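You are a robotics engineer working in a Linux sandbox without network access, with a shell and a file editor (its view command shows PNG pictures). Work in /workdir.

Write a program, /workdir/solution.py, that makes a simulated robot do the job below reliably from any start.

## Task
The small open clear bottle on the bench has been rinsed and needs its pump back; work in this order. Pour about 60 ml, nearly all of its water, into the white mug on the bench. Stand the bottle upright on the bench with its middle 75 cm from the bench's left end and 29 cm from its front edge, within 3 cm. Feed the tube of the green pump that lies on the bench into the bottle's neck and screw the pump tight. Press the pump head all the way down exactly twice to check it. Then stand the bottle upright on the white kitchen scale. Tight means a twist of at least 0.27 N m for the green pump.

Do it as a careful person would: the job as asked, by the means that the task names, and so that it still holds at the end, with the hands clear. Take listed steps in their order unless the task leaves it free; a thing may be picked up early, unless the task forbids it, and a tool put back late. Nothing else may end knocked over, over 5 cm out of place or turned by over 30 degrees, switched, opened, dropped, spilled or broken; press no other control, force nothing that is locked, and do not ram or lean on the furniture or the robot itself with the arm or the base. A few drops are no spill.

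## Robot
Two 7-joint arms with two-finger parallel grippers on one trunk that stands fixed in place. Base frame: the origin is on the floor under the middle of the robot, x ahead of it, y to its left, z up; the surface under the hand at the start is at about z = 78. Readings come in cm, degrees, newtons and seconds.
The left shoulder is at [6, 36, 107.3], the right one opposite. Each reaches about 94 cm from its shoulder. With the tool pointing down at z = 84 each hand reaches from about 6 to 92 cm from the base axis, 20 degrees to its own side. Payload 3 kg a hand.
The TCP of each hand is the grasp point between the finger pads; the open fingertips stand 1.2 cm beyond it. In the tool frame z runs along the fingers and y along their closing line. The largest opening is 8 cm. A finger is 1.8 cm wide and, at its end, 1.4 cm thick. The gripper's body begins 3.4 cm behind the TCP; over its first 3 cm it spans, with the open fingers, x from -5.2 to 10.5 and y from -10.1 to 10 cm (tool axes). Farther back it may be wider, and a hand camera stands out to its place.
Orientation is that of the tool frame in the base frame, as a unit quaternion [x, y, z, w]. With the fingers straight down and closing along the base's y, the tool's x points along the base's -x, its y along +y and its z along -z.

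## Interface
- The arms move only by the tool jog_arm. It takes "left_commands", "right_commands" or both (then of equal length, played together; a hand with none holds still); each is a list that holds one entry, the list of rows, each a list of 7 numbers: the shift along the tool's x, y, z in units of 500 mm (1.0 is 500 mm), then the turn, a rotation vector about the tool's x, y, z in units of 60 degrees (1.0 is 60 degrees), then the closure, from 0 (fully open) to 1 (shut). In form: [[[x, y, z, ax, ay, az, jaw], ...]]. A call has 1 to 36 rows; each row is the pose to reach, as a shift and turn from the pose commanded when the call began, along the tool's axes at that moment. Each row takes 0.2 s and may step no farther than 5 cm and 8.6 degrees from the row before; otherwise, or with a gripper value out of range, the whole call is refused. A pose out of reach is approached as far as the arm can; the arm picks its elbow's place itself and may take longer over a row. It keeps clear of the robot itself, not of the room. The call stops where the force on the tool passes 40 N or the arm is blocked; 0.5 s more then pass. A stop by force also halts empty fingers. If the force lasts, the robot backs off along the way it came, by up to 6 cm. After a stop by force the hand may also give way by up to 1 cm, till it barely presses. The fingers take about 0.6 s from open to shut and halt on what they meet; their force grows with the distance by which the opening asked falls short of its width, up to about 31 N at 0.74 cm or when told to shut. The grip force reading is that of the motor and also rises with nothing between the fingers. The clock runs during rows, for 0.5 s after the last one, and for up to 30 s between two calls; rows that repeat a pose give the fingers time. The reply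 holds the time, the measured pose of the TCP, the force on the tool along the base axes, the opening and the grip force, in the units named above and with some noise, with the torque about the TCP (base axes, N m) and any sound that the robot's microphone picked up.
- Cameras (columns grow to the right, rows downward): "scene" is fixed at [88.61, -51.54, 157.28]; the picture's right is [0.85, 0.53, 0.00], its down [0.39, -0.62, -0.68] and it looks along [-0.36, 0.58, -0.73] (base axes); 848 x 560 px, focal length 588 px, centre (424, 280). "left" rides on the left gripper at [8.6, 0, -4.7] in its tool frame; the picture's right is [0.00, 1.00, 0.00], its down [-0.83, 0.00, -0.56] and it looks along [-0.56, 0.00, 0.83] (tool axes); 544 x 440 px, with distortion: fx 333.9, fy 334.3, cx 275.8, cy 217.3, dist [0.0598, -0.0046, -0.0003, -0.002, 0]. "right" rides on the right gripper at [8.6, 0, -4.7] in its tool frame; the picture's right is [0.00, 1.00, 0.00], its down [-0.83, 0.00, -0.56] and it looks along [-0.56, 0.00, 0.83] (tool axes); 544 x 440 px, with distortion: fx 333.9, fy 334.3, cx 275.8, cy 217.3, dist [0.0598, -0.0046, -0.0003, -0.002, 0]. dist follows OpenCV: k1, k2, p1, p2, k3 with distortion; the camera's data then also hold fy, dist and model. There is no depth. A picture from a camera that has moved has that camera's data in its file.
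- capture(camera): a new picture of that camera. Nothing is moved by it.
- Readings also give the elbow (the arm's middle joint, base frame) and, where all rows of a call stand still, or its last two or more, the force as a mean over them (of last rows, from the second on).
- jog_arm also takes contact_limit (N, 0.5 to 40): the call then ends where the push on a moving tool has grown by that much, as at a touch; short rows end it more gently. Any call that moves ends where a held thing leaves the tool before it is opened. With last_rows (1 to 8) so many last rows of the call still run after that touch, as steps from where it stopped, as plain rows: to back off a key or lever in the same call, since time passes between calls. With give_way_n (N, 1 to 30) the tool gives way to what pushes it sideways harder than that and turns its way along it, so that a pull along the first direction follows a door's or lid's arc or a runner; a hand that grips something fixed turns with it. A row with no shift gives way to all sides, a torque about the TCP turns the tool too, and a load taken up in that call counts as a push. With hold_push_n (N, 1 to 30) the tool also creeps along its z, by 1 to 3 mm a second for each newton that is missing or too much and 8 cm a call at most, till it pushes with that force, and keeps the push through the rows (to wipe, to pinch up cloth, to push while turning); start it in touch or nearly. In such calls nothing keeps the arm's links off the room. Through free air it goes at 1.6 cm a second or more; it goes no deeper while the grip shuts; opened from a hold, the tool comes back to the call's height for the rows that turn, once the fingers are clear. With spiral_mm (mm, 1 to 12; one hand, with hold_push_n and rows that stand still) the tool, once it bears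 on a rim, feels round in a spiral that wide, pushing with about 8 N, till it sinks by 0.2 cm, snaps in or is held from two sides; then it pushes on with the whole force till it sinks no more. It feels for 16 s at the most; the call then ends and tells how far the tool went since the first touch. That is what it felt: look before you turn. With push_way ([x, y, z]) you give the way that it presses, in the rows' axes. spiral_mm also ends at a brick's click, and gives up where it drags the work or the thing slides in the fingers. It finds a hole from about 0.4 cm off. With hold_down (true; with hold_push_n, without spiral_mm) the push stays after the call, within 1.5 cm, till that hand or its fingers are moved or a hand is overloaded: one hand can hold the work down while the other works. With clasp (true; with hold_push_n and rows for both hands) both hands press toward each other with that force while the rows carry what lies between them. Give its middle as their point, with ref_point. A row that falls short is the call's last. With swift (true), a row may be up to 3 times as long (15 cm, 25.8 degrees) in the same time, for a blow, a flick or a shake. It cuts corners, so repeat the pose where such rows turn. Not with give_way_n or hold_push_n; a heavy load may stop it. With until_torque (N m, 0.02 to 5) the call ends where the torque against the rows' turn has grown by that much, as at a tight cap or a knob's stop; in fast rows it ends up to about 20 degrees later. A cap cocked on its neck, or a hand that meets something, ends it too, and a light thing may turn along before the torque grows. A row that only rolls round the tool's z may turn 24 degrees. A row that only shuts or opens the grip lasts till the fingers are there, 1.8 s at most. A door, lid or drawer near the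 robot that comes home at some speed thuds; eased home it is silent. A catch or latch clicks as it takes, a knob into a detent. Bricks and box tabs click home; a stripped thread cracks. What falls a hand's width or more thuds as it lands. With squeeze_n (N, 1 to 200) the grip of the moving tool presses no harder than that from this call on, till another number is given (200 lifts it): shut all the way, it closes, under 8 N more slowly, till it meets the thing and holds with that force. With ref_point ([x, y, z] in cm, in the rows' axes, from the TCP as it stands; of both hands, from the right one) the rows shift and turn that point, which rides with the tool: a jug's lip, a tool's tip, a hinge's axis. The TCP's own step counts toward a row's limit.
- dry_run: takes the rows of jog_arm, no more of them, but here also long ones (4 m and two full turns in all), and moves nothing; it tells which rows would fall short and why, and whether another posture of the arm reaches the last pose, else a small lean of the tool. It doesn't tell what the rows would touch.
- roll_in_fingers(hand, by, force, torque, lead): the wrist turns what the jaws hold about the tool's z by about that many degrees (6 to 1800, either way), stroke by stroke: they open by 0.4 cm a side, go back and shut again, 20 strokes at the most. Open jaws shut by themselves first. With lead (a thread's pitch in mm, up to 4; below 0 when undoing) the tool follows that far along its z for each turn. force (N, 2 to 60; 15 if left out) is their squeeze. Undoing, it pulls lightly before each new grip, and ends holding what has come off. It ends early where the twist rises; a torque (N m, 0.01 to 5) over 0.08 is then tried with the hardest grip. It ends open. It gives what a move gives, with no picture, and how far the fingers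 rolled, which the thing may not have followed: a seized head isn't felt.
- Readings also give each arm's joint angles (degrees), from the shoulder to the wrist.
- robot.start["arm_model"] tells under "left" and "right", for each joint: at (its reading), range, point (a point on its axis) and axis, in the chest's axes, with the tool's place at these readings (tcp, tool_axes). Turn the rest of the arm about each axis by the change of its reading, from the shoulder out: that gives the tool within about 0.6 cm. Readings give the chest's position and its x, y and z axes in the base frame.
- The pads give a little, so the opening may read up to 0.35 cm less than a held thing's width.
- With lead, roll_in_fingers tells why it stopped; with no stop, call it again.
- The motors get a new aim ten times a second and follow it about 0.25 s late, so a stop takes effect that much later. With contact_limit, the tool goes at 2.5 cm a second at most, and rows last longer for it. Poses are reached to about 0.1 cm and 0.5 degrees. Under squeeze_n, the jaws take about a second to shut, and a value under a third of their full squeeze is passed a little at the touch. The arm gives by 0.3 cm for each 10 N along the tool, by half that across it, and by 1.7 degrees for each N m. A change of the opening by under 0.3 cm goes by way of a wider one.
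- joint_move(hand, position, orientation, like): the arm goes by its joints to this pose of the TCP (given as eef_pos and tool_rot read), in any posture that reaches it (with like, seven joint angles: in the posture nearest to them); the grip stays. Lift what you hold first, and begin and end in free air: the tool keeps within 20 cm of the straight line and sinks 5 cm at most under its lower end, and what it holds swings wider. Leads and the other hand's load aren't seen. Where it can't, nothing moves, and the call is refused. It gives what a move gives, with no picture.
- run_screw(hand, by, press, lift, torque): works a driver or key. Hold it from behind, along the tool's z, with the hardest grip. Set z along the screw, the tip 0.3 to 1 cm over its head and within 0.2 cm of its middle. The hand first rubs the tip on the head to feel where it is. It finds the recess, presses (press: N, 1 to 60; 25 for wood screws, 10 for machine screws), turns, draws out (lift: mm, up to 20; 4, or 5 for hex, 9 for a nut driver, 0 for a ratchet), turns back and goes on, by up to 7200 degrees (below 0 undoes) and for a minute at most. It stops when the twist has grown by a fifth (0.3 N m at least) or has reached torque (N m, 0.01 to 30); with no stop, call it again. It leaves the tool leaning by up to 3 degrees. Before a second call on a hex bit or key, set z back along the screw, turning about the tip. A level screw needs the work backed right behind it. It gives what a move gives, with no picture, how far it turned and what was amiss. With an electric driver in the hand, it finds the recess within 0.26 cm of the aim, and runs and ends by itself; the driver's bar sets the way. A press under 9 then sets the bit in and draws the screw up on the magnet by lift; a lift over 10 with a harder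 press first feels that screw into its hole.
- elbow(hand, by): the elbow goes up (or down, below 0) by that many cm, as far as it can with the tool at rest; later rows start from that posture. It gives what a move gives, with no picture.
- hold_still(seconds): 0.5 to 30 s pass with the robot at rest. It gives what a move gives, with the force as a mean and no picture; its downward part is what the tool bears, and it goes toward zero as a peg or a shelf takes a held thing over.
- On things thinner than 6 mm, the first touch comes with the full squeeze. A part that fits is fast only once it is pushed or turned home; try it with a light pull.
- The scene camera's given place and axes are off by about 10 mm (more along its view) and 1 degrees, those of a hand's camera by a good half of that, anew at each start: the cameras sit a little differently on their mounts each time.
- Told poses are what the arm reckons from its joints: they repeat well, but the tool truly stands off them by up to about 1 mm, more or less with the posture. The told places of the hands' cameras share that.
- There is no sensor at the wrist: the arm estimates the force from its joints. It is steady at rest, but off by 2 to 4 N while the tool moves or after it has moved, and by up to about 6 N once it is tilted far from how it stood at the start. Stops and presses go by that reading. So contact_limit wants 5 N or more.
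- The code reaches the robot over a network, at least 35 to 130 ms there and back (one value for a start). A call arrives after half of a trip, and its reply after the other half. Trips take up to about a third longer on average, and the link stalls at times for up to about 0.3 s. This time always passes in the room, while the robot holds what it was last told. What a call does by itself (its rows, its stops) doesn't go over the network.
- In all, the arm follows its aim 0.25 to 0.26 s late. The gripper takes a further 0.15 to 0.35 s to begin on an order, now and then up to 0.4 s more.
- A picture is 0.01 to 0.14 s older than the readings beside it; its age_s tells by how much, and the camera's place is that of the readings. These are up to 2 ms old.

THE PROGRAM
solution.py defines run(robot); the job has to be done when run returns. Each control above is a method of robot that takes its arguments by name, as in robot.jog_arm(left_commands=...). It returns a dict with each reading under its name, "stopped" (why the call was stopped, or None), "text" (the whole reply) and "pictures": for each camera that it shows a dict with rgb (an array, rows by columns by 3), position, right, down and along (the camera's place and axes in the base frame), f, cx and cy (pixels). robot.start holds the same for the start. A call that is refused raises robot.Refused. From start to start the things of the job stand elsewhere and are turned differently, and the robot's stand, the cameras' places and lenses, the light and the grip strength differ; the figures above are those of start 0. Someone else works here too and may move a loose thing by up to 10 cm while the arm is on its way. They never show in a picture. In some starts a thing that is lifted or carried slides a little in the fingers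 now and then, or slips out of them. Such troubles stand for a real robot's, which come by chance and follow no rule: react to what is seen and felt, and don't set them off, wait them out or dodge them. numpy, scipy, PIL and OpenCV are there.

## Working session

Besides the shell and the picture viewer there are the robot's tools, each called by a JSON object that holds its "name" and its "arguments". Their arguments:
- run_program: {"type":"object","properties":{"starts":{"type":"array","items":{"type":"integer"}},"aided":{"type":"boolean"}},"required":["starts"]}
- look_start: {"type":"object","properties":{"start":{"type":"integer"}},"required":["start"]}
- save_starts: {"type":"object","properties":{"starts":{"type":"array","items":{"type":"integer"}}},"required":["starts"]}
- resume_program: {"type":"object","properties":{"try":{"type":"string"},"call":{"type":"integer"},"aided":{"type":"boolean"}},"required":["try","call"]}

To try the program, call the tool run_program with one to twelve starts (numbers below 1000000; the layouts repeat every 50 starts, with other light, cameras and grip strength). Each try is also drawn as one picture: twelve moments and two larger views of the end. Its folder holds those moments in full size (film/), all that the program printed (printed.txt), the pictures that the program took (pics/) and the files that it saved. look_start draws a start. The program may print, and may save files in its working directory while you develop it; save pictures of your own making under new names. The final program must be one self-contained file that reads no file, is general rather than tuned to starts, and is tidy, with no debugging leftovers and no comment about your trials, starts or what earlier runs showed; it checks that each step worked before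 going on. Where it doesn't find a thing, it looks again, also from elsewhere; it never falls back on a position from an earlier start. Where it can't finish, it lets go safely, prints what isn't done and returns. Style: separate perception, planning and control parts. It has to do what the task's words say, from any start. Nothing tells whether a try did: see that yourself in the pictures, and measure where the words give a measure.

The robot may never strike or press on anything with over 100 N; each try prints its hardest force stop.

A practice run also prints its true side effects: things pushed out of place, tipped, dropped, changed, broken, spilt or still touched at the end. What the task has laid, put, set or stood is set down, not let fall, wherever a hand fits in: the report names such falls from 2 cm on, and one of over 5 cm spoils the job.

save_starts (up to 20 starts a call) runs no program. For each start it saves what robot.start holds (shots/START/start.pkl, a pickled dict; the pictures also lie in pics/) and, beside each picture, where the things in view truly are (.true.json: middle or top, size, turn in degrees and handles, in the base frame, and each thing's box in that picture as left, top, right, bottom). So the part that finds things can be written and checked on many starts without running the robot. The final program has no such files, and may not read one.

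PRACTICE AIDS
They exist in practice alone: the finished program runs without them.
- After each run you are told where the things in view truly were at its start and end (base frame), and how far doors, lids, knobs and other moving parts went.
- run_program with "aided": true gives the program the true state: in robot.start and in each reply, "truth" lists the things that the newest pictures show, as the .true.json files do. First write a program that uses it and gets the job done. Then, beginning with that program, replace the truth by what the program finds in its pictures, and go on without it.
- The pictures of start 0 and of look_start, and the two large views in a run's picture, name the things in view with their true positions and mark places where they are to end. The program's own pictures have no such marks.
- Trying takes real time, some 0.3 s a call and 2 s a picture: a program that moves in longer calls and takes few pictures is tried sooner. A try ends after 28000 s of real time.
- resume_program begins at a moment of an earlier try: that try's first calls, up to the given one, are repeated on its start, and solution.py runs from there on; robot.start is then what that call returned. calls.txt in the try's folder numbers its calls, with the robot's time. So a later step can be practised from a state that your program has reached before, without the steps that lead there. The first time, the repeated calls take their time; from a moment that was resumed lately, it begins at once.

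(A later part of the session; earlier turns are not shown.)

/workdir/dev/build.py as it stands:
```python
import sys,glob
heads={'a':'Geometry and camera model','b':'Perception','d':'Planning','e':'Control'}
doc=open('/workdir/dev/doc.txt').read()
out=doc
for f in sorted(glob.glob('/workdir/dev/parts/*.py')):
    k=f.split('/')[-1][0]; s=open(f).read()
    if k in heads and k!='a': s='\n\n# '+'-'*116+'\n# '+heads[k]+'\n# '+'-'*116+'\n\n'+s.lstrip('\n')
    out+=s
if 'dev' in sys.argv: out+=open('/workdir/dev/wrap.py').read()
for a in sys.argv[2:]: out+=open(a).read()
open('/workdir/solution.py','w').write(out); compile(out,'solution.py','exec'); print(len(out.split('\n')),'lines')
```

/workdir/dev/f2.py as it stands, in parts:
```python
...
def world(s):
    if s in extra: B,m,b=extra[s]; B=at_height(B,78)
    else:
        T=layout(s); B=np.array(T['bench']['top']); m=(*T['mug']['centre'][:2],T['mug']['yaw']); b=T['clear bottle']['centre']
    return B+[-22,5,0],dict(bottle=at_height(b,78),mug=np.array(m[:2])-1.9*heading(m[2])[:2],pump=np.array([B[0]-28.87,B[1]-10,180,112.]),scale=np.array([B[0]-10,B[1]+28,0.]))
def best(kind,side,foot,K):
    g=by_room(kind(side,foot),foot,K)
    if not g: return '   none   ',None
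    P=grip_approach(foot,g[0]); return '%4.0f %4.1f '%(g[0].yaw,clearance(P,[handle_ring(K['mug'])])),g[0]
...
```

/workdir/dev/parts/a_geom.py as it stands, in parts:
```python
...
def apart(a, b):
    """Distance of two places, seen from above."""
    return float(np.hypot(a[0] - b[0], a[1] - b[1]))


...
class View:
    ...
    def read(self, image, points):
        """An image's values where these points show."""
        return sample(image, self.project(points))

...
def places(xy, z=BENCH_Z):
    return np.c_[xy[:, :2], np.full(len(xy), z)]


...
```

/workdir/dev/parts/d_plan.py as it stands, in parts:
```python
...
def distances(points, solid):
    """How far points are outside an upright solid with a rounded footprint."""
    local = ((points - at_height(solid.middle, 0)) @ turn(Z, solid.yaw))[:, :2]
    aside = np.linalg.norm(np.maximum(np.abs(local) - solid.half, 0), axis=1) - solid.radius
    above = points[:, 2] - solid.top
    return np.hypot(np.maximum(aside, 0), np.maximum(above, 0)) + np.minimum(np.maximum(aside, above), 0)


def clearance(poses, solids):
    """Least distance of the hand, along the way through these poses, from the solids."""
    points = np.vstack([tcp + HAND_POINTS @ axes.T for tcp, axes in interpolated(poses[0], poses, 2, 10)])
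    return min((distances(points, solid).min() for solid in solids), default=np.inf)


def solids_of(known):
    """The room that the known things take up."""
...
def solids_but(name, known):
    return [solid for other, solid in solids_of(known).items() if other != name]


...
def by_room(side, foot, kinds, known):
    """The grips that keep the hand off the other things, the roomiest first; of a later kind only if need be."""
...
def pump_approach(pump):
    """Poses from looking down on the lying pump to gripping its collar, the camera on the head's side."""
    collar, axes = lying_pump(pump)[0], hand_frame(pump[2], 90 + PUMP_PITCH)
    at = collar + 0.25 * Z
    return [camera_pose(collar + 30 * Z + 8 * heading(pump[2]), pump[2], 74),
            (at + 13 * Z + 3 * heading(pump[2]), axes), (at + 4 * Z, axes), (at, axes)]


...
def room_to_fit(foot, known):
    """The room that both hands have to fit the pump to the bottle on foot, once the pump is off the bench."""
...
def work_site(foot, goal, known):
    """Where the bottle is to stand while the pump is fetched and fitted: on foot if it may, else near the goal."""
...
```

```bash
cd /workdir && cat > dev/f3.py <<'EOF'
src=open('/workdir/dev/f2.py').read(); exec(src[:src.index('def best')])
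for s in range(40):
    G,K=world(s); t=time.process_time(); site=work_site(G,G,dict(K,bottle=G))
    if apart(site,G)>0: print(s,site-G,'%.1fs'%(time.process_time()-t), by_room('left',G,[hold_grips,pour_grips],K)[0], by_room('left',site,[pour_grips,hold_grips],K)[0])
G,K=world(36)
print('rows: mug dy; columns: mug dx from -12 to 18')
for dy in range(15,-19,-3):
    row=[]
    for dx in range(-12,19,3):
        K['mug']=G[:2]+(dx,dy)
        if np.hypot(dx,dy)<8.5 or min(distances(places(K['mug'][None]),solids_of(K)[n])[0] for n in ('scale','pump'))<4.5: row.append('    .   '); continue
        site=work_site(G,G,dict(K,bottle=G)); moved=apart(site,G)>0
        ok=room_to_fit(site,K)>-np.inf; take=bool(by_room('left',G,[hold_grips,pour_grips],K))
        pump=clearance(pump_approach(K['pump']),solids_but('pump',dict(K,bottle=site)))>.3
        row.append(('%3d,%2d'%tuple((site-G)[:2]) if moved else '  stay')+('!' if not ok else 'T' if not take else ' ')+(' ' if pump else 'P'))
    print('%3d'%dy,*row)
EOF
time python dev/f3.py; python dev/build.py dev
```

```text
36 [-12.   0.   0.] 0.5s Grip(side='left', yaw=48.59281093926634, pitch=8, height=6.5, lead=1) Grip(side='left', yaw=22.21102654081667, pitch=8, height=6.5, lead=1)
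rows: mug dy; columns: mug dx from -12 to 18
 15   stay!  -16,-4   -16,-2       .        .        .        .        .        .        .        .   
 12   stay!    stay!    stay!  -16, 0       .        .        .        .        .        .        .   
  9   stay!    stay!    stay!  -16, 0   -14, 0   -10, 0    -8, 0    -4, 0     stay     stay     stay  
  6   stay!    stay!      .        .        .        .        .     -4, 0     stay     stay     stay  
  3   stay!    stay!      .        .        .        .        .     -4, 0     stay     stay     stay  
  0   stay!    stay!      .        .        .        .        .     -6, 0     stay     stay     stay  
 -3   0,10TP  -4,14TP     .        .        .        .        .     -8, 0     stay     stay     stay  
 -6   0, 8 P   0,10 P     .        .        .        .        .     -6, 4     stay     stay     stay  
 -9     .        .        .        .        .        .        .     -4, 4     stay     stay     stay  
-12     .        .        .        .        .        .        .        .      stay     stay     stay  
-15     .        .        .        .        .        .        .        .      stay     stay     stay  
-18     .        .        .        .        .        .        .        .      stay     stay     stay  
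1843 lines
real	0m30.249s
user	0m26.513s
sys	0m3.856s
```

{"name": "run_program", "arguments": {"starts": [36,86,136,186,65,66]}}

```text
start 36: the program ran to its end; ended at 481 s after 331 calls; force stops 0; side effects: none; picture: runs/037_start36/film.png
truly, at the start (base frame, cm): clear bottle middle [51.8, 13.2, 84.4], turned 112.0 degrees; mug middle [63.5, 13.8, 82.7], turned -3.0 degrees; bench top [83.0, 0.0, 78.0], turned -90.0 degrees; green pump head middle [51.0, -9.5, 79.2], slid to -0.0 (shut 0.0, open 1.1); kitchen scale pan top [74.8, 28.0, 79.8], turned -90.0 degrees; green pump middle [59.5, -10.0, 79.4], turned -90.0 degrees; small funnel middle [83.0, -19.0, 81.6], turned -90.0 degrees; lid middle [102.0, -24.0, 99.0], turned -85.0 degrees; kitchen scale tare button middle [64.4, 22.5, 79.9], slid to -0.0 (shut 0.0, open 0.2); kitchen scale middle [73.0, 28.0, 78.9], turned -90.0 degrees
truly, at the end (base frame, cm): clear bottle middle [75.5, 28.6, 86.2], turned 108.0 degrees; mug middle [63.5, 13.8, 82.7], turned -3.0 degrees; bench top [83.0, 0.0, 78.0], turned -90.0 degrees; green pump head middle [75.2, 28.1, 95.4], slid to -0.0 (shut 0.0, open 1.1); kitchen scale pan top [74.8, 28.0, 79.8], turned -90.0 degrees
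truly, parts that move: green pump head slides from 0 (shut) to 11 (open) mm: -0 at the start, -0 to 11 on the way, -0 at the end; kitchen scale tare button slides from 0 (shut) to 2 (open) mm: -0 at the start, -0 to -0 on the way, -0 at the end
Could not pour the water into the mug: the bottle has slid down in the fingers
Done.
t 481.0 calls 331 looks 70

start 86: the program ran to its end; ended at 395 s after 276 calls; force stops 0; side effects: none; picture: runs/037_start86/film.png
truly, at the start (base frame, cm): clear bottle middle [51.8, 13.2, 84.4], turned 112.0 degrees; mug middle [63.5, 13.8, 82.7], turned -3.0 degrees; bench top [83.0, 0.0, 78.0], turned -90.0 degrees; green pump head middle [51.0, -9.5, 79.2], slid to -0.0 (shut 0.0, open 1.1); kitchen scale pan top [74.8, 28.0, 79.8], turned -90.0 degrees; green pump middle [59.5, -10.0, 79.4], turned -90.0 degrees; kitchen scale tare button middle [64.4, 22.5, 79.9], slid to -0.0 (shut 0.0, open 0.2); kitchen scale middle [73.0, 28.0, 78.9], turned -90.0 degrees
truly, at the end (base frame, cm): clear bottle middle [74.5, 28.2, 86.2], turned 114.0 degrees; mug middle [63.5, 13.8, 82.7], turned -3.0 degrees; bench top [83.0, 0.0, 78.0], turned -90.0 degrees; green pump head middle [74.3, 27.8, 95.4], slid to -0.0 (shut 0.0, open 1.1); kitchen scale pan top [74.8, 28.0, 79.8], turned -90.0 degrees
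truly, parts that move: green pump head slides from 0 (shut) to 11 (open) mm: -0 at the start, -0 to 11 on the way, -0 at the end; kitchen scale tare button slides from 0 (shut) to 2 (open) mm: -0 at the start, -0 to -0 on the way, -0 at the end
Done.
t 394.7 calls 276 looks 61

start 136: the program ran to its end; ended at 420 s after 286 calls; force stops 0; side effects: none; picture: runs/037_start136/film.png
truly, at the start (base frame, cm): clear bottle middle [51.8, 13.2, 84.4], turned 112.0 degrees; mug middle [63.5, 13.8, 82.7], turned -3.0 degrees; bench top [83.0, 0.0, 78.0], turned -90.0 degrees; green pump head middle [51.0, -9.5, 79.2], slid to -0.0 (shut 0.0, open 1.1); kitchen scale pan top [74.8, 28.0, 79.8], turned -90.0 degrees; green pump middle [59.5, -10.0, 79.4], turned -90.0 degrees; small funnel middle [83.0, -19.0, 81.6], turned -90.0 degrees; kitchen scale tare button middle [64.4, 22.5, 79.9], slid to -0.0 (shut 0.0, open 0.2)
truly, at the end (base frame, cm): clear bottle middle [74.7, 27.9, 86.2], turned 103.0 degrees; mug middle [63.5, 13.8, 82.7], turned -3.0 degrees; bench top [83.0, 0.0, 78.0], turned -90.0 degrees; green pump head middle [74.4, 27.5, 95.4], slid to -0.0 (shut 0.0, open 1.1); kitchen scale pan top [74.8, 28.0, 79.8], turned -90.0 degrees
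truly, parts that move: green pump head slides from 0 (shut) to 11 (open) mm: -0 at the start, -0 to 11 on the way, -0 at the end; kitchen scale tare button slides from 0 (shut) to 2 (open) mm: -0 at the start, -0 to -0 on the way, -0 at the end
Done.
t 419.6 calls 286 looks 62

start 186: the program ran to its end; ended at 399 s after 285 calls; force stops 0; side effects: none; picture: runs/037_start186/film.png
truly, at the start (base frame, cm): clear bottle middle [51.8, 13.2, 84.4], turned 112.0 degrees; mug middle [63.5, 13.8, 82.7], turned -3.0 degrees; bench top [83.0, 0.0, 78.0], turned -90.0 degrees; green pump head middle [51.0, -9.5, 79.2], slid to -0.0 (shut 0.0, open 1.1); kitchen scale pan top [74.8, 28.0, 79.8], turned -90.0 degrees; kitchen scale tare button middle [64.4, 22.5, 79.9], slid to -0.0 (shut 0.0, open 0.2); kitchen scale middle [73.0, 28.0, 78.9], turned -90.0 degrees; refill bottle cap middle [101.0, 33.0, 95.0], turned -82.0 degrees; green pump middle [59.5, -10.0, 79.4], turned -90.0 degrees; refill bottle cap middle [102.0, 19.0, 95.0], turned -100.0 degrees
truly, at the end (base frame, cm): clear bottle middle [74.6, 28.2, 86.2], turned 102.0 degrees; mug middle [63.5, 13.8, 82.7], turned -3.0 degrees; bench top [83.0, 0.0, 78.0], turned -90.0 degrees; green pump head middle [74.3, 27.7, 95.4], slid to -0.0 (shut 0.0, open 1.1); kitchen scale pan top [74.8, 28.0, 79.8], turned -90.0 degrees
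truly, parts that move: green pump head slides from 0 (shut) to 11 (open) mm: -0 at the start, -0 to 11 on the way, -0 at the end; kitchen scale tare button slides from 0 (shut) to 2 (open) mm: -0 at the start, -0 to -0 on the way, -0 at the end
Done.
t 398.8 calls 285 looks 61

start 65: the program ran to its end; ended at 368 s after 269 calls; force stops 0; side effects: none; picture: runs/037_start65/film.png
truly, at the start (base frame, cm): clear bottle middle [61.3, 8.2, 84.4], turned 134.0 degrees; mug middle [78.0, 6.3, 82.7], turned 69.0 degrees; bench top [88.0, -5.0, 78.0], turned -90.0 degrees; green pump head middle [56.0, -14.5, 79.2], slid to -0.0 (shut 0.0, open 1.1); kitchen scale pan top [79.8, 23.0, 79.8], turned -90.0 degrees; green pump middle [64.5, -15.0, 79.4], turned -90.0 degrees; kitchen scale tare button middle [69.4, 17.5, 79.9], slid to -0.0 (shut 0.0, open 0.2); small funnel middle [88.0, -24.0, 81.6], turned -90.0 degrees
truly, at the end (base frame, cm): clear bottle middle [79.9, 21.6, 86.2], turned 112.0 degrees; mug middle [78.0, 6.3, 82.7], turned 69.0 degrees; bench top [88.0, -5.0, 78.0], turned -90.0 degrees; green pump head middle [79.6, 21.2, 95.4], slid to -0.0 (shut 0.0, open 1.1); kitchen scale pan top [79.8, 23.0, 79.8], turned -90.0 degrees
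truly, parts that move: green pump head slides from 0 (shut) to 11 (open) mm: -0 at the start, -0 to 11 on the way, -0 at the end; kitchen scale tare button slides from 0 (shut) to 2 (open) mm: -0 at the start, -0 to -0 on the way, -0 at the end
Done.
t 368.3 calls 269 looks 54

start 66: the program ran to its end; ended at 367 s after 256 calls; force stops 0; side effects: none; picture: runs/037_start66/film.png
truly, at the start (base frame, cm): clear bottle middle [58.8, 9.4, 84.4], turned 130.0 degrees; mug middle [74.6, -11.8, 82.7], turned -9.0 degrees; bench top [83.0, -5.0, 78.0], turned -90.0 degrees; green pump head middle [51.0, -14.5, 79.2], slid to -0.0 (shut 0.0, open 1.1); kitchen scale pan top [74.8, 23.0, 79.8], turned -90.0 degrees; green pump middle [59.5, -15.0, 79.4], turned -90.0 degrees; kitchen scale tare button middle [64.4, 17.5, 79.9], slid to -0.0 (shut 0.0, open 0.2); kitchen scale middle [73.0, 23.0, 78.9], turned -90.0 degrees; small funnel middle [83.0, -24.0, 81.6], turned -90.0 degrees
truly, at the end (base frame, cm): clear bottle middle [74.7, 22.4, 86.2], turned 121.0 degrees; mug middle [74.6, -11.8, 82.7], turned -9.0 degrees; bench top [83.0, -5.0, 78.0], turned -90.0 degrees; green pump head middle [74.4, 21.9, 95.4], slid to -0.0 (shut 0.0, open 1.1); kitchen scale pan top [74.8, 23.0, 79.8], turned -90.0 degrees
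truly, parts that move: green pump head slides from 0 (shut) to 11 (open) mm: -0 at the start, -0 to 11 on the way, -0 at the end; kitchen scale tare button slides from 0 (shut) to 2 (open) mm: -0 at the start, -0 to -0 on the way, -0 at the end
Done.
t 367.4 calls 256 looks 52
```

```bash
cd /workdir && python dev/rep.py 037; grep -vE "^ +find_(mount|fallen)" runs/037_start36/log.txt | sed -E 's/ q \[[^]]*\]//' | sed -n 1,175p | cut -c1-190
```

```text
037_start136 lower1 spiral1 seg26 twist 0.48 0.54 z 90.78>90.34 press .*....*... maxF26
037_start186 lower1 spiral0 seg26 twist -0.01 0.34 0.56 z 90.84>90.37 press .*...*... maxF25
037_start36 lower1 spiral1 seg27 twist 0.01 0.14 0.41 0.29 0.33 z 90.81>90.38 press .*...*.. maxF22
     !!!!! TROUBLE Missed('the bottle has slid down in the fingers') 
037_start65 lower1 spiral1 seg32 twist 0.17 0.38 0.51 z 90.86>90.42 press .*....*... maxF21
037_start66 lower1 spiral1 seg24 twist 0.12 0.12 0.00 0.66 0.39 z 90.88>90.41 press .*....*... maxF23
037_start86 lower1 spiral1 seg23 twist 0.41 0.61 z 90.84>90.37 press .*....*... maxF24
1 t2.8 find_goal R 10  [ 43.92 -51.97 119.94] y-180 p90 F [0.9, 0.1, -2.4] op 8.0 0.0   
2 t4.4 find_goal L 5  [ 49.81  44.92 121.5 ] y-180 p58 F [-0.4, 1.4, -1.0] op 8.0 0.2   
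4 LOOK find_goal left 
      find_bench_corner [31.72 80.04 78.  ] 0.00 (0.1s)
5 t8.7 pour/survey L 7  [ 62.71  19.17 121.11] y-180 p74 F [0.6, 0.4, -1.6] op 8.0 0.0   
7 LOOK pour/survey left 
      find_scale [72.72 28.09  0.  ] 0.97 (0.3s)
      find_mug [61.42 13.79] 0.88 (0.7s)
      find_pump [ 54.13  -9.96 181.08 120.35] 0.87 (0.3s)
      find_bottle [ 51.86  13.28 -45.  ] 0.73 (0.2s)
8 t16.1 pour/take_bottle/look_down_on L 15  [ 52.6   12.46 105.17] y83 p72 F [0.3, 1.0, -1.4] op 8.0 0.0   
9 t17.9 pour/take_bottle/look_down_on L 6  [48.72 10.01 99.32] y46 p56 F [0.5, -1.6, 0.5] op 8.0 0.2   
11 LOOK pour/take_bottle/look_down_on left 
      find_bottle [ 51.69  13.25 -63.  ] 0.81 (0.2s)
12 dry pour/take_bottle every row is in reach
13 t22.2 pour/take_bottle L 9  [42.55 11.36 86.02] y12 p8 F [-0.3, -5.9, 0.2] op 8.0 0.1   
15 LOOK pour/take_bottle/line_up left 
      find_bottle [ 51.83  13.32 -81.  ] 0.66 (0.3s)
16 t26.0 pour/take_bottle L 6  [51.41 13.24 84.52] y11 p8 F [-1.4, -3.8, 0.2] op 8.0 0.0   
18 LOOK pour/take_bottle left 
      find_mouth [51.77 13.19 90.81] 0.43 (0.4s)
19 t29.6 pour/take_bottle L 1 {'squeeze_n': 200} [51.4  13.22 84.54] y11 p8 F [0.0, -3.4, 0.3] op 4.76 23.0   
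21 LOOK pour/take_bottle/follow_mouth left 
      find_mouth [51.85 13.35 90.76] 0.42 (0.2s)
22 t32.3 pour/lift_bottle L 3  [51.35 13.24 87.49] y12 p8 F [0.5, -6.3, -1.5] op 4.74 22.5   
24 LOOK pour/lift_bottle/follow_mouth left 
      find_mouth [51.7  13.19 93.51] 0.28 (0.2s)
      find_mouth [51.7  13.29 91.8 ] 0.44 (0.3s)
!!!!! TROUBLE Missed('the bottle has slid down in the fingers') 
25 t35.6 _let_go2/let_go/put_bottle_back L 10 {'contact_limit': 6} [51.37 13.2  86.43] y12 p8 F [1.4, -5.9, 1.2] op 4.74 23.0   STOP stopped in row 4 (left hand): the force on the tool chang
26 t36.6 _let_go2/let_go/put_bottle_back L 8 {'contact_limit': 6} [51.35 13.17 86.43] y11 p8 F [1.9, -4.5, -0.3] op 4.74 22.9   STOP stopped in row 2 (left hand): the force on the tool chang
27 t38.0 _let_go2/let_go/put_bottle_back L 1 {'squeeze_n': 3} [51.35 13.16 86.43] y11 p8 F [1.7, -3.7, -0.7] op 4.76 2.9   
28 t39.9 _let_go2/let_go/put_bottle_back L 1 {'squeeze_n': 3} [51.35 13.17 86.42] y11 p8 F [0.6, -4.1, 0.6] op 5.27 0.1   
29 t41.2 _let_go2/let_go/put_bottle_back L 1 {'squeeze_n': 200} [51.35 13.17 86.42] y11 p8 F [0.6, -4.3, 0.7] op 7.98 0.0   
30 t46.2 _let_go2/let_go L 22  [ 43.64  24.42 109.07] y89 p75 F [-0.3, 0.4, -1.0] op 7.98 0.0   
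31 t49.9 _let_go2/let_go L 14  [ 43.88  52.1  120.03] y-180 p90 F [1.2, 0.6, -0.1] op 7.98 0.0   
32 t52.3 look_again/survey L 9  [ 62.52  18.88 120.95] y180 p74 F [0.2, 2.0, -0.1] op 7.98 0.0   
34 LOOK look_again/survey left 
      find_scale [72.72 28.09  0.  ] 0.97 (0.3s)
      find_mug [61.42 13.74] 0.86 (0.7s)
      find_pump [ 54.12  -9.95 180.41  99.16] 0.88 (0.5s)
35 t58.8 pour/take_bottle/look_down_on L 15  [ 52.43  12.32 105.19] y83 p72 F [0.7, -0.8, -0.4] op 7.98 0.1   
36 t60.8 pour/take_bottle/look_down_on L 6  [48.64  9.9  99.31] y47 p56 F [1.1, -2.1, -1.5] op 7.98 0.1   
38 LOOK pour/take_bottle/look_down_on left 
      find_bottle [ 51.66  13.31 -60.  ] 0.86 (0.2s)
39 dry pour/take_bottle every row is in reach
40 t65.2 pour/take_bottle L 9  [42.58 11.41 86.02] y12 p8 F [0.2, -4.6, 1.2] op 7.98 0.1   
42 LOOK pour/take_bottle/line_up left 
      find_bottle [51.86 13.41 99.  ] 0.68 (0.3s)
43 t68.5 pour/take_bottle L 6  [51.35 13.34 84.51] y12 p8 F [-1.1, -5.5, 1.1] op 7.98 0.1   
45 LOOK pour/take_bottle left 
      find_mouth [51.67 13.29 90.75] 0.43 (0.5s)
46 t72.2 pour/take_bottle L 1 {'squeeze_n': 200} [51.34 13.34 84.54] y12 p8 F [0.7, -4.1, -0.2] op 4.71 23.3   
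48 LOOK pour/take_bottle/follow_mouth left 
      find_mouth [51.64 13.41 90.77] 0.44 (0.2s)
49 t74.9 pour/lift_bottle L 3  [51.27 13.36 87.53] y12 p8 F [0.9, -3.9, -0.6] op 4.71 22.5   
51 LOOK pour/lift_bottle/follow_mouth left 
      find_mouth [51.56 13.43 93.74] 0.44 (0.2s)
      find_mouth [50.48 13.1  90.35] 0.18 (0.2s)
52 t78.6 pour/lift_bottle L 6  [51.39 13.34 96.01] y12 p8 F [0.3, -5.5, -1.2] op 4.71 23.1   
54 LOOK pour/lift_bottle/follow_mouth left 
      find_mouth [ 51.79  13.44 102.14] 0.41 (0.2s)
      find_mouth [50.61 13.05 98.98] 0.19 (0.2s)
55 dry pour/bring_to_mug every row is in reach
56 t81.9 pour/bring_to_mug L 4  [50.96 19.44 99.  ] y10 p23 F [1.8, -5.5, 0.3] op 4.71 23.2   
58 LOOK pour/bring_to_mug left 
      find_mouth [ 53.11  17.75 104.56] 0.43 (0.2s)
      find_mouth [ 51.14  18.39 100.93] 0.28 (0.2s)
      find_mug [61.72 13.89] 0.85 (0.1s)
59 t86.1 pour L 9  [57.46 19.43 94.52] y-11 p41 F [0.2, -4.4, -1.7] op 4.71 22.5   
61 LOOK pour left 
      find_mouth [60.55 15.62 98.38] 0.42 (0.2s)
      find_mouth [60.66 17.37 96.3 ] 0.15 (0.2s)
      find_mug [61.77 14.09] 0.81 (0.0s)
62 t89.9 pour L 7  [58.55 20.85 93.6 ] y-41 p65 F [-0.5, -4.0, -1.6] op 4.71 22.9   
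63 t96.9 pour L 32  [61.46 20.28 94.36] y-132 p145 F [1.3, -3.9, -0.2] op 4.69 22.2   
64 rest pour TL [0.74, -0.04, 0.73] TR [0.11, -0.01, 0.05] FL [0.5, -4.2, 1.0] FR [-0.1, 0.0, 0.3]
65 t104.4 pour L 21  [51.2  19.58 98.87] y10 p23 F [0.7, -4.7, -0.8] op 4.69 22.5   
67 LOOK pour left 
69 LOOK stand_on_bench/stand_at/hover/lift_bottle/follow_mouth left 
      find_mouth [ 53.47  17.85 104.46] 0.41 (0.2s)
      find_mouth [ 51.34  18.23 101.88] 0.15 (0.2s)
70 dry stand_on_bench/stand_at/hover every row is in reach
71 t109.7 stand_on_bench/stand_at/hover L 7  [60.41  4.7  96.08] y49 p8 F [-0.5, -4.9, -0.8] op 4.69 22.1   
73 LOOK stand_on_bench/stand_at/hover/follow_mouth left 
      find_mouth [ 60.64   5.11 102.28] 0.45 (0.2s)
      find_mouth [61.53  6.32 99.84] 0.14 (0.2s)
74 t116.5 stand_on_bench/stand_at/hover L 22 {'contact_limit': 6} [60.52  4.63 86.63] y48 p8 F [-0.8, -6.0, -1.1] op 4.69 22.4   
76 LOOK stand_on_bench/stand_at/set_down/follow_mouth left 
      find_mouth [60.73  4.93 92.87] 0.43 (0.3s)
      find_mouth [60.11  3.84 89.67] 0.14 (0.3s)
77 t121.3 stand_on_bench/stand_at/set_down L 13 {'contact_limit': 6} [60.57  4.67 84.57] y48 p8 F [-0.9, -4.1, 0.6] op 4.69 22.0   STOP stopped in row 12 (left hand): the force on the tool c
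79 LOOK stand_on_bench/stand_at/set_down/follow_mouth left 
      find_mouth [60.69  5.01 90.78] 0.40 (0.2s)
      find_mouth [60.11  4.   87.28] 0.18 (0.2s)
80 t124.3 stand_on_bench/stand_at/release_bottle L 1 {'squeeze_n': 3} [60.46  4.74 84.57] y48 p8 F [-0.4, -6.2, -0.8] op 4.76 3.7   
81 t126.3 stand_on_bench/stand_at/release_bottle L 1 {'squeeze_n': 3} [60.46  4.74 84.57] y48 p8 F [-0.2, -6.3, -0.8] op 5.45 0.1   
82 t127.5 stand_on_bench/stand_at/release_bottle L 1 {'squeeze_n': 200} [60.46  4.74 84.57] y48 p8 F [-0.3, -5.7, -1.0] op 8.0 0.0   
83 t130.8 stand_on_bench/stand_at/release_bottle L 13  [60.23  0.54 99.25] y84 p56 F [0.1, -0.9, -0.7] op 8.0 0.0   
85 LOOK stand_on_bench/stand_at/release_bottle left 
      find_bottle [ 60.81   5.12 -30.  ] 0.83 (0.2s)
86 t134.5 feed_tube/take_bottle/look_down_on L 4  [60.25  0.58 99.3 ] y84 p56 F [-1.1, -1.3, 0.2] op 8.0 0.0   
88 LOOK feed_tube/take_bottle/look_down_on left 
      find_bottle [ 60.63   5.07 -30.  ] 0.83 (0.2s)
89 dry feed_tube/take_bottle every row is in reach
90 t138.9 feed_tube/take_bottle L 9  [54.53 -1.79 86.05] y48 p8 F [0.1, -5.7, -0.6] op 8.0 0.1   
92 LOOK feed_tube/take_bottle/line_up left 
      find_bottle [ 60.77   5.13 -45.  ] 0.62 (0.2s)
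93 t142.2 feed_tube/take_bottle L 6  [60.35  4.76 84.52] y49 p8 F [-0.2, -5.0, 0.1] op 8.0 0.1   
95 LOOK feed_tube/take_bottle left 
      find_mouth [60.67  4.96 90.75] 0.45 (0.5s)
96 t145.7 feed_tube/take_bottle L 1 {'squeeze_n': 200} [60.37  4.8  84.51] y49 p8 F [-0.1, -4.2, 0.4] op 4.69 23.1   
98 LOOK feed_tube/take_bottle/follow_mouth left 
      find_mouth [60.55  5.03 90.78] 0.41 (0.2s)
99 t148.5 feed_tube/stand_at/hover/lift_bottle L 3  [60.38  4.82 87.46] y49 p8 F [1.2, -4.4, -1.1] op 4.69 22.7   
101 LOOK feed_tube/stand_at/hover/lift_bottle/follow_mouth left 
      find_mouth [60.55  5.04 93.72] 0.43 (0.3s)
      find_mouth [60.1   4.03 90.13] 0.18 (0.2s)
102 t152.1 feed_tube/stand_at/hover/lift_bottle L 6  [60.41  4.83 96.03] y49 p8 F [-0.3, -2.7, -0.1] op 4.67 22.4   
104 LOOK feed_tube/stand_at/hover/lift_bottle/follow_mouth left 
      find_mouth [ 60.8    5.22 102.03] 0.46 (0.3s)
      find_mouth [61.58  6.7  99.46] 0.14 (0.3s)
105 dry feed_tube/stand_at/hover every row is in reach
106 t155.7 feed_tube/stand_at/hover L 5  [48.19  4.77 95.95] y22 p8 F [1.4, -4.8, -0.3] op 4.65 22.8   
108 LOOK feed_tube/stand_at/hover/follow_mouth left 
      find_mouth [ 48.68   5.04 101.93] 0.42 (0.3s)
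      find_mouth [50.29  5.84 99.09] 0.19 (0.2s)
109 t162.3 feed_tube/stand_at/hover L 21 {'contact_limit': 6} [48.13  4.86 86.81] y22 p8 F [-0.9, -4.9, 1.2] op 4.65 22.5   
111 LOOK feed_tube/stand_at/set_down/follow_mouth left 
      find_mouth [48.71  5.12 92.81] 0.43 (0.2s)
      find_mouth [50.3   5.93 90.11] 0.18 (0.2s)
112 t167.0 feed_tube/stand_at/set_down L 13 {'contact_limit': 6} [48.22  4.79 84.78] y22 p8 F [0.7, -6.9, -0.5] op 4.65 22.4   STOP stopped in row 12 (left hand): the force on the tool chang
114 LOOK feed_tube/stand_at/set_down/follow_mouth left 
      find_mouth [48.77  5.02 90.77] 0.43 (0.2s)
      find_mouth [50.4   5.84 88.07] 0.18 (0.2s)
115 t170.1 feed_tube/stand_at/release_bottle L 1 {'squeeze_n': 3} [48.21  4.79 84.79] y22 p8 F [-0.6, -5.7, 0.8] op 4.69 3.4   
116 t172.0 feed_tube/stand_at/release_bottle L 1 {'squeeze_n': 3} [48.21  4.79 84.79] y22 p8 F [-0.1, -5.5, 0.5] op 5.45 0.0   
117 t173.0 feed_tube/stand_at/release_bottle L 1 {'squeeze_n': 200} [48.21  4.79 84.79] y22 p8 F [-0.4, -5.2, 0.1] op 7.96 0.0   
118 t176.2 feed_tube/stand_at/release_bottle L 13  [46.23  1.35 99.31] y57 p56 F [0.4, -1.6, -1.9] op 7.96 0.1   
120 LOOK feed_tube/stand_at/release_bottle left 
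      find_bottle [ 48.17   4.91 -45.  ] 0.81 (0.2s)
121 t181.9 feed_tube/take_pump/look_down_on/make_room L 16  [ 44.43  40.67 116.53] y153 p84 F [0.4, -0.4, 0.3] op 7.96 0.0   
122 t183.3 feed_tube/take_pump/look_down_on/make_room L 4  [ 44.08  51.92 120.1 ] y180 p90 F [1.8, -1.8, -0.5] op 7.96 0.1   
123 t186.2 feed_tube/take_pump/look_down_on R 11  [ 53.17  -9.9  102.56] y-180 p74 F [-1.0, -0.6, 0.6] op 8.0 0.0   
125 LOOK feed_tube/take_pump/look_down_on right 
      find_pump [  54.49  -10.06  180.48 -251.63] 0.88 (0.3s)
126 t189.5 feed_tube/take_pump R 5  [ 51.55 -10.08  92.64] y-180 p104 F [1.2, 0.0, 0.0] op 8.0 0.1   
128 LOOK feed_tube/take_pump right 
      find_pump [ 54.43  -9.99 179.45 113.55] 0.89 (0.3s)
129 t192.5 feed_tube/take_pump R 3  [54.37 -9.97 83.67] y180 p104 F [-0.2, -0.9, 0.1] op 5.59 0.1   
131 LOOK feed_tube/take_pump right 
132 t196.3 feed_tube/take_pump R 9 {'contact_limit': 8} [54.5  -9.93 79.71] y179 p104 F [-0.5, -0.3, -0.6] op 5.59 0.0   
133 t198.1 feed_tube/take_pump R 1 {'squeeze_n': 200} [54.5  -9.92 79.67] y179 p104 F [-0.9, -0.3, -0.9] op 2.76 23.2   
135 LOOK feed_tube/take_pump/see_pump right 
      find_held_pump [ 0.44  0.    0.27 16.14] 0.96 (0.1s)
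136 t200.9 feed_tube/take_pump R 4  [ 54.5  -10.    83.65] y179 p104 F [-0.1, -0.5, -0.6] op 2.76 22.6   
138 LOOK feed_tube/take_pump/see_pump right 
      find_held_pump [ 0.32  0.    0.33 15.49] 0.96 (0.1s)
139 t207.1 feed_tube/take_pump R 21  [ 57.69 -17.86 104.03] y91 p51 F [0.2, 0.8, -0.5] op 2.76 22.2   
140 t208.9 feed_tube/take_pump R 6  [ 57.76 -17.95 104.04] y70 p14 F [0.0, -0.2, 1.7] op 2.76 23.1   
141 t212.5 feed_tube/hold_bottle/take_bottle/look_down_on L 14  [ 46.73  14.63 101.86] y-90 p60 F [2.1, 0.4, -0.4] op 7.96 0.0   
142 t213.6 feed_tube/hold_bottle/take_bottle/look_down_on L 2  [47.13  9.35 99.31] y-77 p56 F [2.2, -0.7, 1.0] op 7.96 0.0   
144 LOOK feed_tube/hold_bottle/take_bottle/look_down_on left 
      find_bottle [ 48.14   4.92 -39.  ] 0.90 (0.2s)
145 dry feed_tube/hold_bottle/take_bottle every row is in reach
146 t218.9 feed_tube/hold_bottle/take_bottle L 10  [41.32 11.08 85.76] y-42 p-0 F [1.3, -4.3, 2.6] op 7.96 0.1   
148 LOOK feed_tube/hold_bottle/take_bottle/line_up left 
      find_bottle [49.85  3.56 12.  ] 0.64 (0.2s)
149 t222.3 feed_tube/hold_bottle/take_bottle L 6  [47.92  5.2  84.17] y-42 p0 F [2.2, -3.9, 0.9] op 7.96 0.0   
151 LOOK feed_tube/hold_bottle/take_bottle left 
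      find_mouth [48.22  4.84 90.78] 0.43 (0.5s)
152 t224.8 feed_tube/hold_bottle/take_bottle L 1  [48.    5.06 84.17] y-42 p0 F [2.4, -5.3, 1.3] op 7.96 0.2   
153 t226.8 feed_tube/hold_bottle/take_bottle L 1 {'squeeze_n': 200} [48.    5.06 84.16] y-42 p0 F [2.5, -4.5, 0.7] op 3.8 23.1   
155 LOOK feed_tube/hold_bottle/take_bottle/follow_mouth left 
      find_mouth [48.19  4.88 90.76] 0.43 (0.2s)
```

View /workdir/runs/037_start86/film.png

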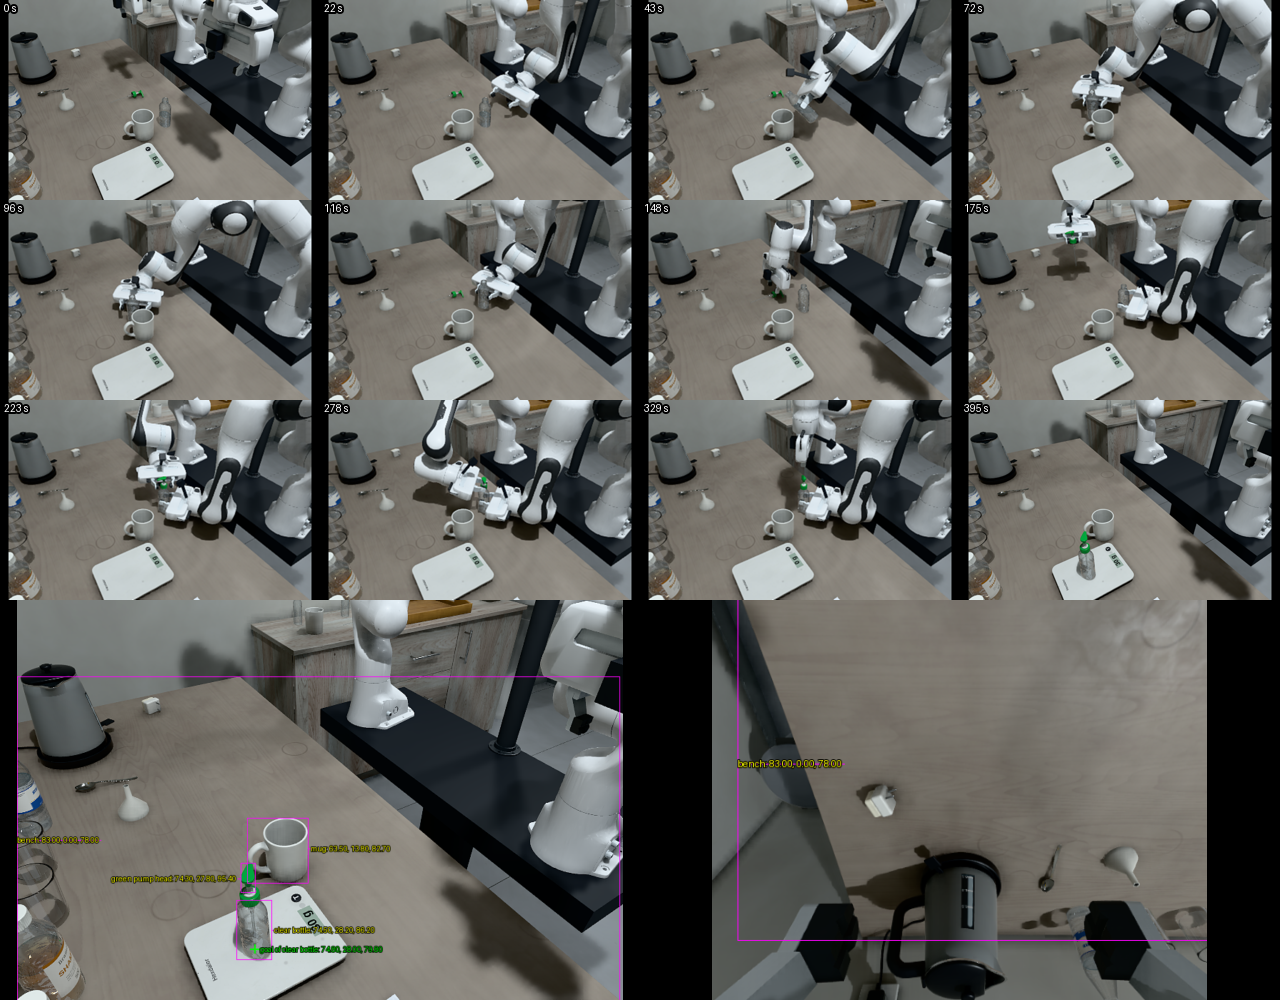

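```bash
cd /workdir && python dev/build.py && cp solution.py dev/final_candidate2.py && awk 'length>120' solution.py | wc -l && grep -cE "pickle|truth|_log" solution.py; md5sum solution.py
```

```text
1766 lines
0
0
f2ced355387ce83cec9159a8fed52f86  solution.py
```

{"name": "run_program", "arguments": {"starts": [40,41,42,43,44,45,46,47,48,49]}}

```text
start 40: the program ran to its end; ended at 367 s after 261 calls; force stops 0; side effects: none; picture: runs/038_start40/film.png
truly, at the start (base frame, cm): clear bottle middle [58.8, 9.5, 84.4], turned -149.0 degrees; mug middle [93.7, -10.6, 82.7], turned -33.0 degrees; bench top [88.0, -5.0, 78.0], turned -90.0 degrees; green pump head middle [56.0, -14.5, 79.2], slid to -0.0 (shut 0.0, open 1.1); kitchen scale pan top [79.8, 23.0, 79.8], turned -90.0 degrees; kitchen scale tare button middle [69.4, 17.5, 79.9], slid to -0.0 (shut 0.0, open 0.2); green pump middle [64.5, -15.0, 79.4], turned -90.0 degrees; kitchen scale middle [78.0, 23.0, 78.9], turned -90.0 degrees
truly, at the end (base frame, cm): clear bottle middle [79.5, 22.4, 86.2], turned -166.0 degrees; mug middle [93.7, -10.6, 82.7], turned -33.0 degrees; bench top [88.0, -5.0, 78.0], turned -90.0 degrees; green pump head middle [79.2, 22.0, 95.4], slid to -0.0 (shut 0.0, open 1.1); kitchen scale pan top [79.8, 23.0, 79.8], turned -90.0 degrees
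truly, parts that move: green pump head slides from 0 (shut) to 11 (open) mm: -0 at the start, -0 to 11 on the way, -0 at the end; kitchen scale tare button slides from 0 (shut) to 2 (open) mm: -0 at the start, -0 to -0 on the way, -0 at the end
Done.

start 41: the program ran to its end; ended at 427 s after 298 calls; force stops 0; side effects: none; picture: runs/038_start41/film.png
truly, at the start (base frame, cm): clear bottle middle [56.0, 14.6, 84.4], turned 128.0 degrees; mug middle [95.6, 6.9, 82.7], turned 7.0 degrees; bench top [88.0, 0.0, 78.0], turned -90.0 degrees; green pump head middle [56.0, -9.5, 79.2], slid to -0.0 (shut 0.0, open 1.1); kitchen scale pan top [79.8, 28.0, 79.8], turned -90.0 degrees; green pump middle [64.5, -10.0, 79.4], turned -90.0 degrees
truly, at the end (base frame, cm): clear bottle middle [79.9, 28.0, 86.2], turned 119.0 degrees; mug middle [95.6, 6.9, 82.7], turned 7.0 degrees; bench top [88.0, 0.0, 78.0], turned -90.0 degrees; green pump head middle [79.5, 27.7, 95.4], slid to -0.0 (shut 0.0, open 1.1); kitchen scale pan top [79.8, 28.0, 79.8], turned -90.0 degrees
truly, parts that move: green pump head slides from 0 (shut) to 11 (open) mm: -0 at the start, -0 to 11 on the way, -0 at the end; kitchen scale tare button slides from 0 (shut) to 2 (open) mm: -0 at the start, -0 to -0 on the way, -0 at the end
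Could not pour the water into the mug: the bottle has slid down in the fingers
Done.

start 42: the program ran to its end; ended at 353 s after 256 calls; force stops 0; side effects: none; picture: runs/038_start42/film.png
truly, at the start (base frame, cm): clear bottle middle [61.1, 3.0, 84.4], turned 129.0 degrees; mug middle [85.6, -10.6, 82.7], turned -50.0 degrees; bench top [93.0, -10.0, 78.0], turned -90.0 degrees; green pump head middle [61.0, -19.5, 79.2], slid to -0.0 (shut 0.0, open 1.1); kitchen scale pan top [84.8, 18.0, 79.8], turned -90.0 degrees; green pump middle [69.5, -20.0, 79.4], turned -90.0 degrees; kitchen scale tare button middle [74.4, 12.5, 79.9], slid to -0.0 (shut 0.0, open 0.2)
truly, at the end (base frame, cm): clear bottle middle [85.0, 17.8, 86.2], turned 120.0 degrees; mug middle [85.6, -10.6, 82.7], turned -50.0 degrees; bench top [93.0, -10.0, 78.0], turned -90.0 degrees; green pump head middle [84.7, 17.4, 95.4], slid to -0.0 (shut 0.0, open 1.1); kitchen scale pan top [84.8, 18.0, 79.8], turned -90.0 degrees
truly, parts that move: green pump head slides from 0 (shut) to 11 (open) mm: -0 at the start, -0 to 11 on the way, -0 at the end; kitchen scale tare button slides from 0 (shut) to 2 (open) mm: -0 at the start, -0 to -0 on the way, -0 at the end
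Done.

start 43: the program ran to its end; ended at 388 s after 279 calls; force stops 0; side effects: none; picture: runs/038_start43/film.png
truly, at the start (base frame, cm): clear bottle middle [61.0, 10.8, 84.4], turned -102.0 degrees; mug middle [75.5, 5.0, 82.7], turned -104.0 degrees; bench top [88.0, -5.0, 78.0], turned -90.0 degrees; green pump head middle [56.0, -14.5, 79.2], slid to -0.0 (shut 0.0, open 1.1); kitchen scale pan top [79.8, 23.0, 79.8], turned -90.0 degrees; green pump middle [64.5, -15.0, 79.4], turned -90.0 degrees
truly, at the end (base frame, cm): clear bottle middle [80.1, 23.4, 86.2], turned -131.0 degrees; mug middle [75.5, 5.0, 82.7], turned -104.0 degrees; bench top [88.0, -5.0, 78.0], turned -90.0 degrees; green pump head middle [79.7, 23.0, 95.4], slid to -0.0 (shut 0.0, open 1.1); kitchen scale pan top [79.8, 23.0, 79.8], turned -90.0 degrees
truly, parts that move: green pump head slides from 0 (shut) to 11 (open) mm: -0 at the start, -0 to 11 on the way, -0 at the end; kitchen scale tare button slides from 0 (shut) to 2 (open) mm: -0 at the start, -0 to -0 on the way, -0 at the end
Done.

start 44: the program ran to its end; ended at 444 s after 331 calls; force stops 0; side effects: none; picture: runs/038_start44/film.png
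truly, at the start (base frame, cm): clear bottle middle [62.9, 3.5, 84.4], turned -16.0 degrees; mug middle [82.7, -2.8, 82.7], turned -104.0 degrees; bench top [88.0, -10.0, 78.0], turned -90.0 degrees; green pump head middle [56.0, -19.5, 79.2], slid to -0.0 (shut 0.0, open 1.1); kitchen scale pan top [79.8, 18.0, 79.8], turned -90.0 degrees; kitchen scale tare button middle [69.4, 12.5, 79.9], slid to -0.0 (shut 0.0, open 0.2); green pump middle [64.5, -20.0, 79.4], turned -90.0 degrees; kitchen scale middle [78.0, 18.0, 78.9], turned -90.0 degrees
truly, at the end (base frame, cm): clear bottle middle [79.6, 17.0, 86.2], turned -64.0 degrees; mug middle [82.7, -2.8, 82.7], turned -104.0 degrees; bench top [88.0, -10.0, 78.0], turned -90.0 degrees; green pump head middle [79.1, 16.9, 95.4], slid to -0.0 (shut 0.0, open 1.1); kitchen scale pan top [79.8, 18.0, 79.8], turned -90.0 degrees
truly, parts that move: green pump head slides from 0 (shut) to 11 (open) mm: -0 at the start, -0 to 11 on the way, -0 at the end; kitchen scale tare button slides from 0 (shut) to 2 (open) mm: -0 at the start, -0 to -0 on the way, -0 at the end
Done.

start 45: the program ran to its end; ended at 387 s after 278 calls; force stops 0; side effects: none; picture: runs/038_start45/film.png
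truly, at the start (base frame, cm): clear bottle middle [62.7, 11.9, 84.4], turned 151.0 degrees; mug middle [75.0, -24.4, 82.7], turned -151.0 degrees; bench top [93.0, -5.0, 78.0], turned -90.0 degrees; green pump head middle [61.0, -14.5, 79.2], slid to -0.0 (shut 0.0, open 1.1); kitchen scale pan top [84.8, 23.0, 79.8], turned -90.0 degrees; green pump middle [69.5, -15.0, 79.4], turned -90.0 degrees; kitchen scale tare button middle [74.4, 17.5, 79.9], slid to -0.0 (shut 0.0, open 0.2); kitchen scale middle [83.0, 23.0, 78.9], turned -90.0 degrees
truly, at the end (base frame, cm): clear bottle middle [84.8, 22.5, 86.2], turned 138.0 degrees; mug middle [75.0, -24.4, 82.7], turned -151.0 degrees; bench top [93.0, -5.0, 78.0], turned -90.0 degrees; green pump head middle [84.4, 22.1, 95.4], slid to -0.0 (shut 0.0, open 1.1); kitchen scale pan top [84.8, 23.0, 79.8], turned -90.0 degrees
truly, parts that move: green pump head slides from 0 (shut) to 11 (open) mm: -0 at the start, -0 to 11 on the way, -0 at the end; kitchen scale tare button slides from 0 (shut) to 2 (open) mm: -0 at the start, -0 to -0 on the way, -0 at the end; kettle switch turns from 0 (shut) to 14 (open) degrees: 0 at the start, 0 to 0 on the way, 0 at the end
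Done.

start 46: the program ran to its end; ended at 369 s after 248 calls; force stops 0; side effects: none; picture: runs/038_start46/film.png
truly, at the start (base frame, cm): clear bottle middle [50.2, 11.0, 84.4], turned 1.0 degrees; mug middle [82.3, -4.3, 82.7], turned -64.0 degrees; bench top [78.0, -5.0, 78.0], turned -90.0 degrees; green pump head middle [46.0, -14.5, 79.2], slid to -0.0 (shut 0.0, open 1.1); kitchen scale pan top [69.8, 23.0, 79.8], turned -90.0 degrees; lid middle [97.0, -29.0, 99.0], turned -85.0 degrees; small funnel middle [78.0, -24.0, 81.6], turned -90.0 degrees; green pump middle [54.5, -15.0, 79.4], turned -90.0 degrees; kitchen scale tare button middle [59.4, 17.5, 79.9], slid to -0.0 (shut 0.0, open 0.2); water bottle middle [97.0, -29.0, 88.6], turned -85.0 degrees; kitchen scale middle [68.0, 23.0, 78.9], turned -90.0 degrees
truly, at the end (base frame, cm): clear bottle middle [69.4, 22.8, 86.2], turned -67.0 degrees; mug middle [82.3, -4.3, 82.7], turned -64.0 degrees; bench top [78.0, -5.0, 78.0], turned -90.0 degrees; green pump head middle [68.9, 22.7, 95.4], slid to -0.0 (shut 0.0, open 1.1); kitchen scale pan top [69.8, 23.0, 79.8], turned -90.0 degrees
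truly, parts that move: green pump head slides from 0 (shut) to 11 (open) mm: -0 at the start, -0 to 11 on the way, -0 at the end; kitchen scale tare button slides from 0 (shut) to 2 (open) mm: -0 at the start, -0 to -0 on the way, -0 at the end
Done.

start 47: the program ran to its end; ended at 358 s after 251 calls; force stops 0; side effects: none; picture: runs/038_start47/film.png
truly, at the start (base frame, cm): clear bottle middle [55.3, 13.1, 84.4], turned -21.0 degrees; mug middle [84.6, -6.1, 82.7], turned -157.0 degrees; bench top [83.0, 0.0, 78.0], turned -90.0 degrees; green pump head middle [51.0, -9.5, 79.2], slid to -0.0 (shut 0.0, open 1.1); kitchen scale pan top [74.8, 28.0, 79.8], turned -90.0 degrees; kitchen scale tare button middle [64.4, 22.5, 79.9], slid to -0.0 (shut 0.0, open 0.2); green pump middle [59.5, -10.0, 79.4], turned -90.0 degrees; kitchen scale middle [73.0, 28.0, 78.9], turned -90.0 degrees; small funnel middle [83.0, -19.0, 81.6], turned -90.0 degrees; lid middle [102.0, -24.0, 99.0], turned -85.0 degrees
truly, at the end (base frame, cm): clear bottle middle [74.8, 28.0, 86.2], turned -40.0 degrees; mug middle [84.6, -6.1, 82.7], turned -157.0 degrees; bench top [83.0, 0.0, 78.0], turned -90.0 degrees; green pump head middle [74.5, 27.6, 95.4], slid to -0.0 (shut 0.0, open 1.1); kitchen scale pan top [74.8, 28.0, 79.8], turned -90.0 degrees
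truly, parts that move: green pump head slides from 0 (shut) to 11 (open) mm: -0 at the start, -0 to 11 on the way, -0 at the end; kitchen scale tare button slides from 0 (shut) to 2 (open) mm: -0 at the start, -0 to -0 on the way, -0 at the end; kettle lid turns from 0 (shut) to 82 (open) degrees: -0 at the start, -0 to -0 on the way, -0 at the end
Done.

start 48: the program ran to its end; ended at 369 s after 267 calls; force stops 0; side effects: none; picture: runs/038_start48/film.png
truly, at the start (base frame, cm): clear bottle middle [63.0, 16.3, 84.4], turned 160.0 degrees; mug middle [90.2, 1.5, 82.7], turned -165.0 degrees; bench top [93.0, 0.0, 78.0], turned -90.0 degrees; green pump head middle [61.0, -9.5, 79.2], slid to -0.0 (shut 0.0, open 1.1); kitchen scale pan top [84.8, 28.0, 79.8], turned -90.0 degrees; kitchen scale tare button middle [74.4, 22.5, 79.9], slid to -0.0 (shut 0.0, open 0.2); green pump middle [69.5, -10.0, 79.4], turned -90.0 degrees; kitchen scale middle [83.0, 28.0, 78.9], turned -90.0 degrees
truly, at the end (base frame, cm): clear bottle middle [85.1, 27.4, 86.2], turned 139.0 degrees; mug middle [90.2, 1.5, 82.7], turned -165.0 degrees; bench top [93.0, 0.0, 78.0], turned -90.0 degrees; green pump head middle [84.7, 27.1, 95.4], slid to -0.0 (shut 0.0, open 1.1); kitchen scale pan top [84.8, 28.0, 79.8], turned -90.0 degrees
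truly, parts that move: green pump head slides from 0 (shut) to 11 (open) mm: -0 at the start, -0 to 11 on the way, -0 at the end; kitchen scale tare button slides from 0 (shut) to 2 (open) mm: -0 at the start, -0 to -0 on the way, -0 at the end
Done.

start 49: the program ran to its end; ended at 387 s after 283 calls; force stops 0; side effects: none; picture: runs/038_start49/film.png
truly, at the start (base frame, cm): clear bottle middle [63.5, 3.7, 84.4], turned 14.0 degrees; mug middle [84.8, 0.5, 82.7], turned -150.0 degrees; bench top [93.0, -10.0, 78.0], turned -90.0 degrees; green pump head middle [61.0, -19.5, 79.2], slid to -0.0 (shut 0.0, open 1.1); kitchen scale pan top [84.8, 18.0, 79.8], turned -90.0 degrees; green pump middle [69.5, -20.0, 79.4], turned -90.0 degrees
truly, at the end (base frame, cm): clear bottle middle [84.4, 17.0, 86.2], turned -43.0 degrees; mug middle [84.8, 0.5, 82.7], turned -150.0 degrees; bench top [93.0, -10.0, 78.0], turned -90.0 degrees; green pump head middle [83.9, 17.1, 95.4], slid to -0.0 (shut 0.0, open 1.1); kitchen scale pan top [84.8, 18.0, 79.8], turned -90.0 degrees
truly, parts that move: green pump head slides from 0 (shut) to 11 (open) mm: -0 at the start, -0 to 11 on the way, -0 at the end; kitchen scale tare button slides from 0 (shut) to 2 (open) mm: -0 at the start, -0 to -0 on the way, -0 at the end
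Done.
```

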